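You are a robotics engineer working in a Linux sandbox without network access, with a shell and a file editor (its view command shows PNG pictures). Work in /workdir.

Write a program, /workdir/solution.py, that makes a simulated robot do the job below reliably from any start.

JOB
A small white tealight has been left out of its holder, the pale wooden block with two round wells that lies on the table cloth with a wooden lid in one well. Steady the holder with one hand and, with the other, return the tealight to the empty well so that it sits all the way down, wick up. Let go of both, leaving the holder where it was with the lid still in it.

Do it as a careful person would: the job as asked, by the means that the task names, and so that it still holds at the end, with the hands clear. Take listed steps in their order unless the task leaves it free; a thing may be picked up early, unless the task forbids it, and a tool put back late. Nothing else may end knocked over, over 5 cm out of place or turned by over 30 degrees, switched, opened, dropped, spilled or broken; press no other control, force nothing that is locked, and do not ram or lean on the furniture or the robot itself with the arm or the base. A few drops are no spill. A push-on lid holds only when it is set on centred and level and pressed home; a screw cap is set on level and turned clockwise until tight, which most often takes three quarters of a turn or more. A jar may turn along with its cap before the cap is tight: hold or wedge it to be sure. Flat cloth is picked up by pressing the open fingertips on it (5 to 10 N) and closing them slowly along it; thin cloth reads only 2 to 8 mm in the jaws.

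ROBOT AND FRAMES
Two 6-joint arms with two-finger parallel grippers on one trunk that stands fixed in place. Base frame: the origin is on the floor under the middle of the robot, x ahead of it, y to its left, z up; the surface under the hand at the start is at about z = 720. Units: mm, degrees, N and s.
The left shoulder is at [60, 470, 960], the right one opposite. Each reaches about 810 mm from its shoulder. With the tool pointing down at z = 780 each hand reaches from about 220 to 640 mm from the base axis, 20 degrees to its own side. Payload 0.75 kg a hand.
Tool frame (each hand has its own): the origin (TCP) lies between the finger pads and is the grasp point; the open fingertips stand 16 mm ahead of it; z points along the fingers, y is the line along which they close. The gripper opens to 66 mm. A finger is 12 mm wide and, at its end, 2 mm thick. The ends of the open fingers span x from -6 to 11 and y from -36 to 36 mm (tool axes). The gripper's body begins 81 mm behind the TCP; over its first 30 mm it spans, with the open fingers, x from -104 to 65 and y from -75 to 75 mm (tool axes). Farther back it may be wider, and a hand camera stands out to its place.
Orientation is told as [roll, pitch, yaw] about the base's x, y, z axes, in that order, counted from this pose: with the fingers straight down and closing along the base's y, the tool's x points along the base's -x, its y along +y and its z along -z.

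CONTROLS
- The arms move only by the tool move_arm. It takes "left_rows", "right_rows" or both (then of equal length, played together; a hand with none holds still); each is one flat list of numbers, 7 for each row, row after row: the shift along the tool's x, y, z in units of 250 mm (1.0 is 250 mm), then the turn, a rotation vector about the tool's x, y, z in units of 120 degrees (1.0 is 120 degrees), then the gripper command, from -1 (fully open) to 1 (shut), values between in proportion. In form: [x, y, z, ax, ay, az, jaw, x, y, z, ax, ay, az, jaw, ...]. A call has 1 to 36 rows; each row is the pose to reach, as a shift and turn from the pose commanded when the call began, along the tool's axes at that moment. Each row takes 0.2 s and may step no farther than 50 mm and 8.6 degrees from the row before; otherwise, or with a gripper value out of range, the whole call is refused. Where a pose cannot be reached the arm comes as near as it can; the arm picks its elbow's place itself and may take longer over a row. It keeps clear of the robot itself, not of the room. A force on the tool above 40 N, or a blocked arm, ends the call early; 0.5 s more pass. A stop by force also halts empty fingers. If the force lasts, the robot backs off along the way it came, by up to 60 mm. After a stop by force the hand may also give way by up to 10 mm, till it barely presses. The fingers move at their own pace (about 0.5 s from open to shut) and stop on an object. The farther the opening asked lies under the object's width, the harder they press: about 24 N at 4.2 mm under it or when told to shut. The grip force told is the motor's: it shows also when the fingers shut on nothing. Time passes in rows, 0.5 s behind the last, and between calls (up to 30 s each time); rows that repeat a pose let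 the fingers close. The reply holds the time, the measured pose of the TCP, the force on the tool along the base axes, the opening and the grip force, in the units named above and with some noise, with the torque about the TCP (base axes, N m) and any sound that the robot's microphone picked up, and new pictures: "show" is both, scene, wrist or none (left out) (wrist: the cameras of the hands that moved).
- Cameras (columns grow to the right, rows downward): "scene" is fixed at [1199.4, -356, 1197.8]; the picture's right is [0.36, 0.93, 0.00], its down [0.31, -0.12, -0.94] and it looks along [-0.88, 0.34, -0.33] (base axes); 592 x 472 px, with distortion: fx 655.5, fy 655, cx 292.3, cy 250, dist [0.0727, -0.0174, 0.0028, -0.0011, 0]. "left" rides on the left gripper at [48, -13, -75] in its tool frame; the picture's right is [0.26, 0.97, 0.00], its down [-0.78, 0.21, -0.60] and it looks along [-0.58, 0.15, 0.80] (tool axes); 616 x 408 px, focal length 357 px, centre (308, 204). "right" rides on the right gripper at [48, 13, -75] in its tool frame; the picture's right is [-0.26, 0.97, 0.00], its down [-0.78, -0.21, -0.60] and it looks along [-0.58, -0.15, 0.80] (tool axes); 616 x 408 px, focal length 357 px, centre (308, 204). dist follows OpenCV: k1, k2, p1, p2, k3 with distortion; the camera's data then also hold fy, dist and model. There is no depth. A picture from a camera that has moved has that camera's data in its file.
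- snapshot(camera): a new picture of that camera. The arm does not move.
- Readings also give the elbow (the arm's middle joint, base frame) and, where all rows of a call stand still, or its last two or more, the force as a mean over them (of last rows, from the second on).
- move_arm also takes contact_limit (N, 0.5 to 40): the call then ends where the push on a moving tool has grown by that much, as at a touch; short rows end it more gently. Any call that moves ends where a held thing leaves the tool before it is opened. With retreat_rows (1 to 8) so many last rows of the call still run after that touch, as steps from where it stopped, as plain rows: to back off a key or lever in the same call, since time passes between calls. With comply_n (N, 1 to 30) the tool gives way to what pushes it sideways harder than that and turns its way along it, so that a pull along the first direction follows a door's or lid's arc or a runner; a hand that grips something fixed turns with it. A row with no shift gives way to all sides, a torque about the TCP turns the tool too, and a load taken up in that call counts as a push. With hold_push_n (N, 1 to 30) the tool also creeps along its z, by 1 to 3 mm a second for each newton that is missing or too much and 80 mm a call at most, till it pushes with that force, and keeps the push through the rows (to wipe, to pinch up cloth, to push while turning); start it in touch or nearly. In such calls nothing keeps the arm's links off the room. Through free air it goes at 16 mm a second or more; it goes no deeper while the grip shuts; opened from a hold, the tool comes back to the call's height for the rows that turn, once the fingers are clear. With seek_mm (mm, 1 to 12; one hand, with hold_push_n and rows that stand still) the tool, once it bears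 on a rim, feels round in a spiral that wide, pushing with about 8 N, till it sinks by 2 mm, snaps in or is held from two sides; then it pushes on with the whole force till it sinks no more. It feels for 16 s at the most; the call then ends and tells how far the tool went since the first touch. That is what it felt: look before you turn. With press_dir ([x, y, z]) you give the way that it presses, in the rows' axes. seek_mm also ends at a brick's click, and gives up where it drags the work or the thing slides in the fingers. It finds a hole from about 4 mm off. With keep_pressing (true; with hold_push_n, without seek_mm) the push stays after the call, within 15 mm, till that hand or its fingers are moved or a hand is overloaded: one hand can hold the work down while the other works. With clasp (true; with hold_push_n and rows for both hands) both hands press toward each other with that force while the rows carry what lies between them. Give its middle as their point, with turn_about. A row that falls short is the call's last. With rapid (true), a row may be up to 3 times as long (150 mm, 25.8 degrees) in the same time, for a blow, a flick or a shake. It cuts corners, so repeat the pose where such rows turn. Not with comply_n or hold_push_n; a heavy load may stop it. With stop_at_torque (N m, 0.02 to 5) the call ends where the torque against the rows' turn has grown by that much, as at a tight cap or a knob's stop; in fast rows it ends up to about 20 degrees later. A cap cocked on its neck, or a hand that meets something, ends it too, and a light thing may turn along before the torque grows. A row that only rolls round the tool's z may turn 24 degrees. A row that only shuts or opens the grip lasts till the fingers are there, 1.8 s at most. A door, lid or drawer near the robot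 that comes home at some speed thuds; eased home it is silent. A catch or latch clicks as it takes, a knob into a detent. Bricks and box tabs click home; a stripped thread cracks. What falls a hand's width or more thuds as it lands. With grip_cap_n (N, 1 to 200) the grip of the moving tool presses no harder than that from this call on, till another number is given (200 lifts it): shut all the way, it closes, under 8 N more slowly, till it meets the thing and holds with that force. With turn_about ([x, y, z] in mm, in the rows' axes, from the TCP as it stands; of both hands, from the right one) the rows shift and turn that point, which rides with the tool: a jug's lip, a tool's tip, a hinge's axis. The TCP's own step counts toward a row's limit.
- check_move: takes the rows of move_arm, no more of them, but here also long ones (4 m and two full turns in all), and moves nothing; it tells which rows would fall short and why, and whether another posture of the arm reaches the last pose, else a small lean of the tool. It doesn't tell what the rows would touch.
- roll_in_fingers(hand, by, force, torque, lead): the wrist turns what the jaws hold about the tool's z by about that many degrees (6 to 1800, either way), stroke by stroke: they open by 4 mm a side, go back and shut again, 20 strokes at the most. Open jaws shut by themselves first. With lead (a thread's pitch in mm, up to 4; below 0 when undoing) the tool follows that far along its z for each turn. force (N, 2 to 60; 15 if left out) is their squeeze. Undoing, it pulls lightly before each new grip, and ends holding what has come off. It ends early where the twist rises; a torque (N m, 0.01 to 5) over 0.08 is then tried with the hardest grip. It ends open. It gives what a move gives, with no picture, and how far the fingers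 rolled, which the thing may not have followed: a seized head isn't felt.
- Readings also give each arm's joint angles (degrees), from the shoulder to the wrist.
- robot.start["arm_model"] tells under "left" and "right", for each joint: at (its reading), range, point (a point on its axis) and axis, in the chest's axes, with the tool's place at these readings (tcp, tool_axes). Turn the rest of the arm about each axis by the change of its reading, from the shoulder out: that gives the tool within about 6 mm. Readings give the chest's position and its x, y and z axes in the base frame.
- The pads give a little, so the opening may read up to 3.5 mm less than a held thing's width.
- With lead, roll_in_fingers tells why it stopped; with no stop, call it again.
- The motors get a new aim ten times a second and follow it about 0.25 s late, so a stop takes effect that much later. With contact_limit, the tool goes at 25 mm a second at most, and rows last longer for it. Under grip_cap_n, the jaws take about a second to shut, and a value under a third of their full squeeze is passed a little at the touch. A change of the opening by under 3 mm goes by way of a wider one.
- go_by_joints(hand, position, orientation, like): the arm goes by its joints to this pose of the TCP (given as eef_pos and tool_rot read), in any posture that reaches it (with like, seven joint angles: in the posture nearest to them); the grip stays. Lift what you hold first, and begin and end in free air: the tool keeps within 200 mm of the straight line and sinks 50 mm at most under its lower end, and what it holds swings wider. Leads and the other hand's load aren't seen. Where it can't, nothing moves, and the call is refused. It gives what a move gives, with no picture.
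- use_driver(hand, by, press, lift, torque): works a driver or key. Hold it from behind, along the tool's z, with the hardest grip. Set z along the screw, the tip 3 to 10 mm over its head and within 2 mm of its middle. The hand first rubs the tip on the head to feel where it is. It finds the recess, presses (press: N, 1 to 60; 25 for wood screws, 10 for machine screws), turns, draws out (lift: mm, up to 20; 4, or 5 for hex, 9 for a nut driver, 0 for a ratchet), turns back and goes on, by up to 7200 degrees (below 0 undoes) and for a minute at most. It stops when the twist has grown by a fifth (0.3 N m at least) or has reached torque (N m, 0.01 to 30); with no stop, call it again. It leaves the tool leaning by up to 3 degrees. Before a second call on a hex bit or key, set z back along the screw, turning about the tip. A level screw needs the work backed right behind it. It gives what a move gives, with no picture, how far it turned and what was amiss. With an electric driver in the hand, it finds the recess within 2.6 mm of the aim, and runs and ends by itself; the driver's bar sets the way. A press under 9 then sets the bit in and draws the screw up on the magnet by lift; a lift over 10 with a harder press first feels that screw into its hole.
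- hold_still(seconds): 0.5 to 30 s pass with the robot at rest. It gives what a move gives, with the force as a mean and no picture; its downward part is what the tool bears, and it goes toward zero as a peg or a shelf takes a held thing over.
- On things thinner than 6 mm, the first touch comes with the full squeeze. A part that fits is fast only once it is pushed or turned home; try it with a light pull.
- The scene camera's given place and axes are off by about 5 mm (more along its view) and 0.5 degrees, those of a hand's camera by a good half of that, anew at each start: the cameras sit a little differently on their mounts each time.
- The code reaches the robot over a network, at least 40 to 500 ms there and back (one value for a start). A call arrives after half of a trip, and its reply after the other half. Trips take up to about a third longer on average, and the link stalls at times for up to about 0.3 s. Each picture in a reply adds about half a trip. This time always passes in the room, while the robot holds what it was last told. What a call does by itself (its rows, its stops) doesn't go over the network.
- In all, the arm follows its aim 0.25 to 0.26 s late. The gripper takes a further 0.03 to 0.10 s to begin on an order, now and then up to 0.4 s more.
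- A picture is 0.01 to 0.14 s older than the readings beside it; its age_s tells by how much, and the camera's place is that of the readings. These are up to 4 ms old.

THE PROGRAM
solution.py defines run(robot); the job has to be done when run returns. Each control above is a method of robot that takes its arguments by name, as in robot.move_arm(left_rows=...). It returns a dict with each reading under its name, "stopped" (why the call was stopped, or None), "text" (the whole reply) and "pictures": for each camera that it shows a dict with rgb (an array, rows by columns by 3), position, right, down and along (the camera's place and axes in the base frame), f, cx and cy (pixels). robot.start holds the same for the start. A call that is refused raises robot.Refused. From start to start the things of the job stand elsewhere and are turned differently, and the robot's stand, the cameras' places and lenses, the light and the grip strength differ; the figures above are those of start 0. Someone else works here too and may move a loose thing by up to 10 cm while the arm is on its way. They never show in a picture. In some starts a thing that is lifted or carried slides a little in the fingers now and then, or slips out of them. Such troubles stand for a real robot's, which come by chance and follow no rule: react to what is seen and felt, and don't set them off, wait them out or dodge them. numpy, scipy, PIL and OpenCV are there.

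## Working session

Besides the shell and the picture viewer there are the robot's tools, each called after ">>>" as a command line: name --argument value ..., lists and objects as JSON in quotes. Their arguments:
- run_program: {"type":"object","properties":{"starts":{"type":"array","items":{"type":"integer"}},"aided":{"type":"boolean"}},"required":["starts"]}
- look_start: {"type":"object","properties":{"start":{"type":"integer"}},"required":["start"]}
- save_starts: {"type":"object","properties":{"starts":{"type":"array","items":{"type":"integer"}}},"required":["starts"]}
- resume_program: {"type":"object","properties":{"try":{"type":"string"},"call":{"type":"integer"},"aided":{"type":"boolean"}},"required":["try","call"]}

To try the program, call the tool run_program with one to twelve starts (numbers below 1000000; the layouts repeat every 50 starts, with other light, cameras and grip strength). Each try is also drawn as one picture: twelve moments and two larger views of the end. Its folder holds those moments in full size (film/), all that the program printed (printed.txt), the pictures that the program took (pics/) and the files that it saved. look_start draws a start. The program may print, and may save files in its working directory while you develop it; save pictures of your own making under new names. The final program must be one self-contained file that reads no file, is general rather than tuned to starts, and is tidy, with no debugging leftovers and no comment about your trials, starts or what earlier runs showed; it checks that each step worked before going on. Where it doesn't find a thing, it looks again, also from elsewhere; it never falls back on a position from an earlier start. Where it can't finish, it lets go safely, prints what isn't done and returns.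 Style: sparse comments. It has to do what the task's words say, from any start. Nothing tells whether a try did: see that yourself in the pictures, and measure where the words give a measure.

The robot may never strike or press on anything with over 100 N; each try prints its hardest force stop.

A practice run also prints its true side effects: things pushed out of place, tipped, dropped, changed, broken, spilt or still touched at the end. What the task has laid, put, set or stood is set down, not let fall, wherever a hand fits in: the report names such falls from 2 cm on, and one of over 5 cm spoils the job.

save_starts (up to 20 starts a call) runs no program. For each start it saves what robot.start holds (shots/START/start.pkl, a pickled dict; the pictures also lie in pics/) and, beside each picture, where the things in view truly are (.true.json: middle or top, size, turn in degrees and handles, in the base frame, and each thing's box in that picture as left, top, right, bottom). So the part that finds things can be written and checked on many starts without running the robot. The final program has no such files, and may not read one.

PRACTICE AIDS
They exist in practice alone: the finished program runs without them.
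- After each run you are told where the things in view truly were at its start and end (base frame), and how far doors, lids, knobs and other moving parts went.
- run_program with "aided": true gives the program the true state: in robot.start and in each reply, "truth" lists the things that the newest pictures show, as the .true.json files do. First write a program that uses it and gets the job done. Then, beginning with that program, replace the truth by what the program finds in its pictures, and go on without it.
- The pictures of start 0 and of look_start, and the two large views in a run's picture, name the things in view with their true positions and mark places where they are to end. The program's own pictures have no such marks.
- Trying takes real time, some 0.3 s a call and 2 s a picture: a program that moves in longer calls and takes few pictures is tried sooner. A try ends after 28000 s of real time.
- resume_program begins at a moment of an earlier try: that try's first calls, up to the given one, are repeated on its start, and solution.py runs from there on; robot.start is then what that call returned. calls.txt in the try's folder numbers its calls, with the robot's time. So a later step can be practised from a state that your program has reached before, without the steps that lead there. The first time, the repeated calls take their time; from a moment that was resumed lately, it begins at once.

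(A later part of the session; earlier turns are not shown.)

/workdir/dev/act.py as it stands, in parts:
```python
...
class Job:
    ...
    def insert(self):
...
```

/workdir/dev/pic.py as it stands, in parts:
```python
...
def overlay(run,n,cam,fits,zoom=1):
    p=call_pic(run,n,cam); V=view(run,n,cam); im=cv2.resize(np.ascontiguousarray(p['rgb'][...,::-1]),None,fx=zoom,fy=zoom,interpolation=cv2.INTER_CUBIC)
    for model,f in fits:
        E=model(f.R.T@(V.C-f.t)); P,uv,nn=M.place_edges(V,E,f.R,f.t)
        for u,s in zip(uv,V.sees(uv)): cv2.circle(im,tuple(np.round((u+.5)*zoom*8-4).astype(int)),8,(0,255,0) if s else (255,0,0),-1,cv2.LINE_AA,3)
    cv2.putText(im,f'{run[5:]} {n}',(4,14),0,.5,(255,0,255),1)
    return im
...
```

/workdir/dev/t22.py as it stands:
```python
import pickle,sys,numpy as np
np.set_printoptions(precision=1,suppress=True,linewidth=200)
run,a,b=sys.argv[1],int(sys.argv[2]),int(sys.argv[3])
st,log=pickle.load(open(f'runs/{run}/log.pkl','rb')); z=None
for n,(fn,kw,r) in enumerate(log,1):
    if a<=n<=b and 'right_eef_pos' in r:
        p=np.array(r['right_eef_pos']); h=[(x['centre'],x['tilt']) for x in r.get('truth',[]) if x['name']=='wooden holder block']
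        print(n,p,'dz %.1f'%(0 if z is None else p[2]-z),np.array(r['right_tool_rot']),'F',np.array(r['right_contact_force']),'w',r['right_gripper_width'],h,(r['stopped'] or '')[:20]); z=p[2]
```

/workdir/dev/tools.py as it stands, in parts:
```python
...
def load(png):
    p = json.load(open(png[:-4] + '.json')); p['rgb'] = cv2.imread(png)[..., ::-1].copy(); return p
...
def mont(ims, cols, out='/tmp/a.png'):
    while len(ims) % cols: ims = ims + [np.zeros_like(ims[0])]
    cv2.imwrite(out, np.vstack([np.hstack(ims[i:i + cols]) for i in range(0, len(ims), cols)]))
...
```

>>> run_program --starts '[137,537,637,787,837,887]' --aided true

```text
start 137: the program ran to its end; ended at 206 s after 89 calls; force stops 0; side effects: none; picture: runs/032_start137/film.png
truly, at the start (base frame, mm): wooden holder block middle [226.0, -297.0, 736.0], turned -135.0 degrees; tealight middle [279.0, -115.0, 728.0], turned 14.0 degrees; block top [241.0, -282.0, 735.0], turned -135.0 degrees; round wooden lid middle [211.0, -312.0, 740.0], turned -135.0 degrees; sanding block middle [368.0, -509.0, 735.0], turned -60.0 degrees; felt waxing block middle [516.0, -262.0, 735.0], turned -143.0 degrees; beeswax block middle [262.0, -587.0, 732.0], turned -123.0 degrees
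truly, at the end (base frame, mm): wooden holder block middle [229.0, -293.0, 736.0], turned -136.0 degrees; tealight middle [245.0, -279.0, 743.0], turned -4.0 degrees; block top [245.0, -278.0, 735.0], turned -136.0 degrees; round wooden lid middle [214.0, -308.0, 740.0], turned -136.0 degrees; sanding block middle [368.0, -509.0, 735.0], turned -60.0 degrees; felt waxing block middle [516.0, -262.0, 735.0], turned -143.0 degrees; beeswax block middle [262.0, -587.0, 732.0], turned -123.0 degrees
truly, parts that move: inspection lamp switch slides from 0 (shut) to 2 (open) mm: -0 at the start, -0 to -0 on the way, -0 at the end
The tealight sits in its well.

start 537: the program ran to its end; ended at 227 s after 88 calls; force stops 0; side effects: none; picture: runs/032_start537/film.png
truly, at the start (base frame, mm): wooden holder block middle [226.0, -297.0, 736.0], turned -135.0 degrees; tealight middle [279.0, -115.0, 728.0], turned 14.0 degrees; block top [241.0, -282.0, 735.0], turned -135.0 degrees; sanding block middle [368.0, -509.0, 735.0], turned -60.0 degrees; beeswax block middle [262.0, -587.0, 732.0], turned -123.0 degrees; round wooden lid middle [211.0, -312.0, 740.0], turned -135.0 degrees; felt waxing block middle [516.0, -262.0, 735.0], turned -143.0 degrees
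truly, at the end (base frame, mm): wooden holder block middle [229.0, -292.0, 736.0], turned -134.0 degrees; tealight middle [245.0, -278.0, 743.0], turned -2.0 degrees; block top [244.0, -277.0, 735.0], turned -134.0 degrees; sanding block middle [368.0, -509.0, 735.0], turned -60.0 degrees; beeswax block middle [262.0, -587.0, 732.0], turned -123.0 degrees; round wooden lid middle [214.0, -308.0, 740.0], turned -134.0 degrees; felt waxing block middle [516.0, -262.0, 735.0], turned -143.0 degrees
truly, parts that move: inspection lamp switch slides from 0 (shut) to 2 (open) mm: -0 at the start, -0 to -0 on the way, -0 at the end
The tealight sits in its well.

start 637: the program ran to its end; ended at 195 s after 85 calls; force stops 0; side effects: none; picture: runs/032_start637/film.png
truly, at the start (base frame, mm): wooden holder block middle [226.0, -297.0, 736.0], turned -135.0 degrees; tealight middle [279.0, -115.0, 728.0], turned 14.0 degrees; block top [241.0, -282.0, 735.0], turned -135.0 degrees; sanding block middle [368.0, -509.0, 735.0], turned -60.0 degrees; beeswax block middle [262.0, -587.0, 732.0], turned -123.0 degrees; round wooden lid middle [211.0, -312.0, 740.0], turned -135.0 degrees; felt waxing block middle [516.0, -262.0, 735.0], turned -143.0 degrees; inspection lamp middle [694.0, -467.0, 948.0], turned -105.0 degrees
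truly, at the end (base frame, mm): wooden holder block middle [229.0, -294.0, 736.0], turned -136.0 degrees; tealight middle [244.0, -279.0, 743.0], turned -3.0 degrees; block top [245.0, -279.0, 735.0], turned -136.0 degrees; sanding block middle [368.0, -509.0, 735.0], turned -60.0 degrees; beeswax block middle [262.0, -587.0, 732.0], turned -123.0 degrees; round wooden lid middle [214.0, -310.0, 740.0], turned -136.0 degrees; felt waxing block middle [516.0, -262.0, 735.0], turned -143.0 degrees; small carton middle [222.0, -826.0, 775.0], turned -132.0 degrees; inspection lamp middle [694.0, -467.0, 948.0], turned -105.0 degrees
truly, parts that move: inspection lamp switch slides from 0 (shut) to 2 (open) mm: -0 at the start, -0 to -0 on the way, -0 at the end
Not done: the tealight is not seen seated (it has shifted on the way back).

start 787: the program ran to its end; ended at 162 s after 70 calls; force stops 0; side effects: none; picture: runs/032_start787/film.png
truly, at the start (base frame, mm): wooden holder block middle [226.0, -297.0, 736.0], turned -135.0 degrees; tealight middle [279.0, -115.0, 728.0], turned 14.0 degrees; block top [241.0, -282.0, 735.0], turned -135.0 degrees; sanding block middle [368.0, -509.0, 735.0], turned -60.0 degrees; round wooden lid middle [211.0, -312.0, 740.0], turned -135.0 degrees; felt waxing block middle [516.0, -262.0, 735.0], turned -143.0 degrees; beeswax block middle [262.0, -587.0, 732.0], turned -123.0 degrees; inspection lamp middle [694.0, -467.0, 948.0], turned -105.0 degrees
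truly, at the end (base frame, mm): wooden holder block middle [228.0, -294.0, 736.0], turned -137.0 degrees; tealight middle [244.0, -279.0, 743.0], turned -6.0 degrees; sanding block middle [368.0, -509.0, 735.0], turned -60.0 degrees; round wooden lid middle [213.0, -308.0, 740.0], turned -136.0 degrees; felt waxing block middle [516.0, -262.0, 735.0], turned -143.0 degrees; inspection lamp middle [694.0, -467.0, 948.0], turned -105.0 degrees
The tealight sits in its well.

start 837: the program ran to its end; ended at 185 s after 70 calls; force stops 0; side effects: none; picture: runs/032_start837/film.png
truly, at the start (base frame, mm): wooden holder block middle [226.0, -297.0, 736.0], turned -135.0 degrees; tealight middle [279.0, -115.0, 728.0], turned 14.0 degrees; block top [241.0, -282.0, 735.0], turned -135.0 degrees; round wooden lid middle [211.0, -312.0, 740.0], turned -135.0 degrees; sanding block middle [368.0, -509.0, 735.0], turned -60.0 degrees; beeswax block middle [262.0, -587.0, 732.0], turned -123.0 degrees; felt waxing block middle [516.0, -262.0, 735.0], turned -143.0 degrees
truly, at the end (base frame, mm): wooden holder block middle [227.0, -295.0, 736.0], turned -137.0 degrees; tealight middle [243.0, -280.0, 743.0], turned -7.0 degrees; block top [243.0, -281.0, 735.0], turned -137.0 degrees; round wooden lid middle [212.0, -310.0, 740.0], turned -137.0 degrees; sanding block middle [368.0, -509.0, 735.0], turned -60.0 degrees; beeswax block middle [262.0, -587.0, 732.0], turned -123.0 degrees; felt waxing block middle [516.0, -262.0, 735.0], turned -143.0 degrees
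truly, parts that move: inspection lamp switch slides from 0 (shut) to 2 (open) mm: -0 at the start, -0 to -0 on the way, -0 at the end
Not done: the tealight is not seen seated (it has shifted on the way back).

start 887: the program ran to its end; ended at 187 s after 78 calls; force stops 0; side effects: none; picture: runs/032_start887/film.png
truly, at the start (base frame, mm): wooden holder block middle [226.0, -297.0, 736.0], turned -135.0 degrees; tealight middle [279.0, -115.0, 728.0], turned 14.0 degrees; block top [241.0, -282.0, 735.0], turned -135.0 degrees; round wooden lid middle [211.0, -312.0, 740.0], turned -135.0 degrees; sanding block middle [368.0, -509.0, 735.0], turned -60.0 degrees; felt waxing block middle [516.0, -262.0, 735.0], turned -143.0 degrees; beeswax block middle [262.0, -587.0, 732.0], turned -123.0 degrees
truly, at the end (base frame, mm): wooden holder block middle [232.0, -289.0, 736.0], turned -136.0 degrees; tealight middle [248.0, -274.0, 743.0], turned -3.0 degrees; block top [247.0, -274.0, 735.0], turned -136.0 degrees; round wooden lid middle [217.0, -305.0, 740.0], turned -136.0 degrees; sanding block middle [368.0, -509.0, 735.0], turned -60.0 degrees; beeswax block middle [262.0, -587.0, 732.0], turned -123.0 degrees; felt waxing block middle [516.0, -262.0, 735.0], turned -143.0 degrees
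solution.py:657: RuntimeWarning: divide by zero encountered in divide
  yield self.p + share * shift, R @ R0.T @ self.R, J, (q - before) / (share - done)
solution.py:657: RuntimeWarning: invalid value encountered in divide
  yield self.p + share * shift, R @ R0.T @ self.R, J, (q - before) / (share - done)
The tealight sits in its well.
```

```bash
cd /workdir; for s in 137 537 637 787 837 887; do echo == $s; grep -E "seated|plan_grip|enter_well|move_holder|find_work" runs/032_start$s/trace.txt | cut -c1-150; done; python3 dev/t22.py 032_start887 5 20; python3 dev/t22.py 032_start887 62 78
```

```text
== 137
[3] find_work_place [ 410.  -150.   753.8] 12
[19] move_holder [ 409.5 -150.5  749.3] ax [-0.8 -0.2] 0.60/0.64 own [ 225.  -296.7  750.3] ax [-0.5 -1.3] 0.82/0.63
   seated False [-0.1  0.2 -5.9] 0.07 [36.1 42.2]
[27] plan_grip (1.6, 'left', True, (45, -15, 58))
[38] enter_well False
[44] enter_well False
[51] enter_well False
[59] enter_well True
   seated True [-0.2  0.1 -1. ] 0.80 [56.9  1.4]
   seated True [-0.4 -0.2 -1.1] 0.78 [52.9  1.1]
[89] move_holder [ 227.8 -293.3  750. ] ax [ 0.1 -0.3] 0.64/0.65 own [ 225.  -296.7  750.3] ax [-0.5 -1.3] 0.82/0.63
   seated True [-0.5  0.1  2.4] 1.00 [42.9  1.5]
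== 537
[3] find_work_place [ 410.  -150.   753.8] 14
[19] move_holder [ 411.1 -148.5  749.8] ax [-0.4 -0.5] 0.69/0.64 own [ 224.9 -296.4  751.2] ax [ 0.1 -1.7] 0.76/0.65
   seated False [-0.3  0.4  4.7] 0.13 [ 1.3 42.3]
[27] plan_grip (1.5, 'left', True, (45, -15, 58))
[41] enter_well False
[51] enter_well False
[58] enter_well True
   seated True [-0.5  0.1 -1.1] 0.72 [61.9  1.2]
   seated True [-0.3 -0.1 -1.5] 0.82 [63.6  0.9]
[88] move_holder [ 228.1 -292.2  750.9] ax [ 1.  -1.5] 0.69/0.65 own [ 224.9 -296.4  751.2] ax [ 0.1 -1.7] 0.76/0.65
   seated True [-0.2 -0.3  2.1] 1.00 [43.8  1.5]
== 637
[3] find_work_place [ 410.  -140.   753.8] 0
[19] move_holder [ 411.6 -139.6  749.8] ax [-0.5 -0.8] 0.63/0.66 own [ 225.9 -297.3  751.2] ax [-0.1 -1.7] 0.80/0.64
   seated False [-0.1  0.3 -5.1] 0.06 [40.7 39.5]
[27] plan_grip (1.3, 'left', True, (43, -15, 58))
[40] enter_well False
[48] enter_well False
[55] enter_well True
   seated True [-0.3  0.   1. ] 0.95 [57.8  1.2]
   seated True [-0.3  0.1 -1.6] 0.80 [55.5  1. ]
[85] move_holder [ 228.8 -294.4  749.9] ax [-0.3 -1.1] 0.65/0.65 own [ 225.9 -297.3  751.2] ax [-0.1 -1.7] 0.80/0.64
   seated False [-0.8  1.2  3.7] 0.82 [43.3  1.7]
Not done: the tealight is not seen seated (it has shifted on the way back).
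== 787
[3] find_work_place [ 410.  -140.   753.8] 0
[19] move_holder [ 410.6 -139.3  748.9] ax [-0.9 -0.6] 0.63/0.63 own [ 225.9 -295.8  750.2] ax [-0.5 -1.7] 0.73/0.60
   seated False [-0.1  0.1  5.3] 0.11 [ 5.  43.6]
[27] plan_grip (1.3, 'left', True, (43, -15, 58))
[40] enter_well True
   seated True [-0.3  0.6 -1.2] 0.65 [59.9  1.3]
   seated True [ 0.  -0.1  0.7] 0.93 [62.2  1.2]
[70] move_holder [ 228.1 -292.8  750.4] ax [-0.7 -1.8] 0.83/0.64 own [ 225.9 -295.8  750.2] ax [-0.5 -1.7] 0.73/0.60
   seated True [-0.4 -0.3  1.7] 1.00 [48.6  1.6]
== 837
[3] find_work_place [ 410.  -140.   753.8] 0
[19] move_holder [ 409.8 -137.4  750.3] ax [1.2 0.6] 0.68/0.65 own [ 225.7 -296.   750.1] ax [ 1.1 -0.6] 0.68/0.66
   seated False [-0.2  0.2  5.3] 0.11 [10.2 45.5]
[27] plan_grip (1.2, 'left', True, (41, -15, 58))
[40] enter_well True
   seated True [-0.5 -0.1 -0.9] 0.75 [57.7  1.5]
   seated True [-0.4 -0.2 -1. ] 0.80 [54.  1.]
[70] move_holder [ 226.9 -294.2  749.4] ax [ 0.4 -1.1] 0.70/0.63 own [ 225.7 -296.   750.1] ax [ 1.1 -0.6] 0.68/0.66
   seated False [-0.5  0.3  3.2] 1.00 [41.4  1.4]
Not done: the tealight is not seen seated (it has shifted on the way back).
== 887
[3] find_work_place [ 400.  -120.   753.8] 8
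[19] move_holder [ 400.1 -118.2  749.7] ax [-0.8 -0.6] 0.62/0.65 own [ 226.1 -295.8  750.4] ax [-0.7 -1.8] 0.73/0.62
   seated False [-0.2  0.4 -5.3] 0.04 [49.4 41.7]
[30] plan_grip (0.8, 'left', True, (35, -15, 58))
[48] enter_well True
   seated True [-0.3 -0.   1.1] 1.00 [48.   1.4]
   seated True [-0.2  0.1 -0.1] 0.68 [53.1  0.8]
[78] move_holder [ 231.6 -288.2  750.6] ax [ 0.3 -1.6] 0.61/0.69 own [ 226.1 -295.8  750.4] ax [-0.7 -1.8] 0.73/0.62
   seated True [-0.  -0.1  2.2] 1.00 [47.3  0.9]
5 [ 234.8 -280.7  795.2] dz 0.0 [-0.2 13.7 47. ] F [-7.3 -8.3  6.6] w 66.0 [([226.0, -297.0, 736.0], 0)] 
6 [ 242.  -277.6  762.8] dz -32.4 [ 0.  13.7 46.5] F [-7.4 -6.6  7.1] w 66.0 [([226.0, -297.0, 736.0], 0)] 
7 [ 245.7 -274.6  744.7] dz -18.1 [ 0.7 13.4 47.2] F [-5.1 -5.2  6.9] w 66.0 [([226.0, -297.0, 736.0], 0)] 
8 [ 245.6 -274.3  744.6] dz -0.1 [ 0.8 13.4 47.2] F [ 0.3 -0.8  2.3] w 44.4 [([226.0, -297.0, 737.0], 0)] 
9 [ 243.7 -276.8  770.8] dz 26.2 [ 0.8 14.1 47.2] F [ -1.6  -2.8 -11.4] w 44.4 [([224.0, -300.0, 763.0], 1)] 
10 [ 245.9 -274.5  775.3] dz 4.5 [ 0.8 13.4 47.3] F [  0.6  -0.7 -11.5] w 44.4 [([226.0, -297.0, 767.0], 0)] 
11 [ 296.7 -210.9  776.6] dz 1.3 [ 0.  12.8 61.3] F [ -8.6 -11.    2.5] w 44.4 [([283.0, -238.0, 768.0], 1)] 
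12 [ 349.5 -151.4  773.2] dz -3.4 [ 0.3 13.6 76.3] F [ -9.6 -12.8   1.8] w 44.4 [([343.0, -182.0, 766.0], 0)] 
13 [398.6 -91.7 772.1] dz -1.1 [-0.5 13.5 90.2] F [-14.2 -18.7   2.2] w 44.4 [([399.0, -123.0, 765.0], 1)] 
14 [399.2 -89.2 749.9] dz -22.2 [-0.6 13.4 90.7] F [ -8.8 -12.1   5.1] w 44.4 [([400.0, -120.0, 742.0], 1)] 
15 [398.9 -89.5 744.4] dz -5.5 [-0.5 13.6 90.8] F [-13.8 -17.    7.9] w 44.4 [([400.0, -121.0, 737.0], 1)] 
16 [399.  -89.7 743.9] dz -0.5 [-0.6 13.6 90.4] F [2.1 3.8 0.5] w 66.0 [([400.0, -121.0, 736.0], 0)] 
18 [ 396.8 -114.2  836.7] dz 92.8 [-0.1 14.1 90.5] F [11.9 15.8 -7.4] w 66.0 [([400.0, -121.0, 736.0], 0)] 
19 [ 287.1 -345.9  959.5] dz 122.8 [1.1 0.  0.1] F [13.5  7.   2.1] w 66.0 [([400.0, -121.0, 736.0], 0)] 
20 [ 401.4 -233.6  817.5] dz -142.0 [ -1.8 -54.6  91.9] F [-7.  -2.6  6.6] w 66.0 [([400.0, -121.0, 736.0], 0)] 
62 [ 398.1 -250.3  864. ] dz 0.0 [ -3.7 -53.6  91.9] F [ 6.   2.8 -7. ] w 66.0 [([401.0, -119.0, 736.0], 0)] 
63 [ 400.7 -113.4  845.2] dz -18.8 [-3.  16.4 87.9] F [-14.5 -19.6   0.1] w 66.0 [([401.0, -119.0, 736.0], 0)] 
64 [398.4 -97.  796.7] dz -48.5 [-0.5 13.2 91. ] F [-5.6 -7.4  4. ] w 66.0 [([401.0, -119.0, 736.0], 0)] 
65 [399.5 -93.5 763.8] dz -32.9 [-0.1 13.7 91. ] F [-7.  -8.6  5.8] w 66.0 [([401.0, -119.0, 736.0], 0)] 
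66 [401.1 -90.1 744. ] dz -19.8 [ 0.2 15.  91. ] F [-14.2 -19.7   4.7] w 66.0 [([401.0, -119.0, 736.0], 0)] 
67 [401.  -89.9 743.9] dz -0.1 [ 0.1 15.1 91. ] F [ 0.3 -0.8  0. ] w 44.4 [([402.0, -119.0, 737.0], 0)] 
68 [400.3 -91.2 754.4] dz 10.5 [ 0.4 15.5 91. ] F [ 14.9  18.5 -10. ] w 44.4 [([401.0, -121.0, 747.0], 0)] 
69 [400.  -91.3 759.8] dz 5.4 [ 0.4 15.5 91. ] F [16.3 19.8 -9.1] w 44.4 [([401.0, -121.0, 753.0], 0)] 
70 [ 351.8 -148.3  763.4] dz 3.6 [ 0.2 13.5 76.3] F [13.1 14.  -6.9] w 44.2 [([348.0, -171.0, 737.0], 1)] 
71 [ 298.4 -211.2  763. ] dz -0.4 [ 0.6 13.2 61.9] F [10.9 12.6 -6. ] w 44.2 [([289.0, -232.0, 737.0], 0)] 
72 [ 246.2 -273.2  763.1] dz 0.1 [ 1.9 12.7 46.6] F [10.3 11.9 -4.2] w 44.2 [([232.0, -290.0, 737.0], 1)] 
73 [ 246.8 -272.3  755.3] dz -7.8 [ 1.8 12.2 46.2] F [-6.4 -5.9 22.5] w 44.2 [([232.0, -289.0, 736.0], 0)] 
74 [ 247.2 -272.   744. ] dz -11.3 [ 1.7 12.1 46.3] F [-6.9 -5.5 24.1] w 44.4 [([232.0, -289.0, 736.0], 0)] 
75 [ 246.9 -273.3  739.4] dz -4.6 [ 1.6 12.4 46.2] F [4.5 3.1 3.2] w 66.0 [([232.0, -289.0, 736.0], 0)] 
77 [ 229.6 -293.3  835.2] dz 95.8 [ 1.9 13.3 46.2] F [ 8.8  9.6 -9. ] w 66.0 [([232.0, -289.0, 736.0], 0)] 
78 [ 286.5 -345.5  957.1] dz 121.9 [0.3 0.5 0.4] F [  0.6   1.9 -10.2] w 66.0 [([232.0, -289.0, 736.0], 0)] 
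```

```bash
cd /workdir && python3 - <<'E'
import sys; sys.path.insert(0,'dev')
from pic import *
ims=[]
for s in (137,537,637,787,837,887):
    run=f'runs/032_start{s}'; st,log=pickle.load(open(run+'/log.pkl','rb'))
    n=max(i for i,(fn,kw,r) in enumerate(log,1) if fn=='snapshot' and kw['camera']=='right')
    ims.append(overlay(run,n,'right',[]))
mont(ims,3)
E
```

```text
(no output)
```

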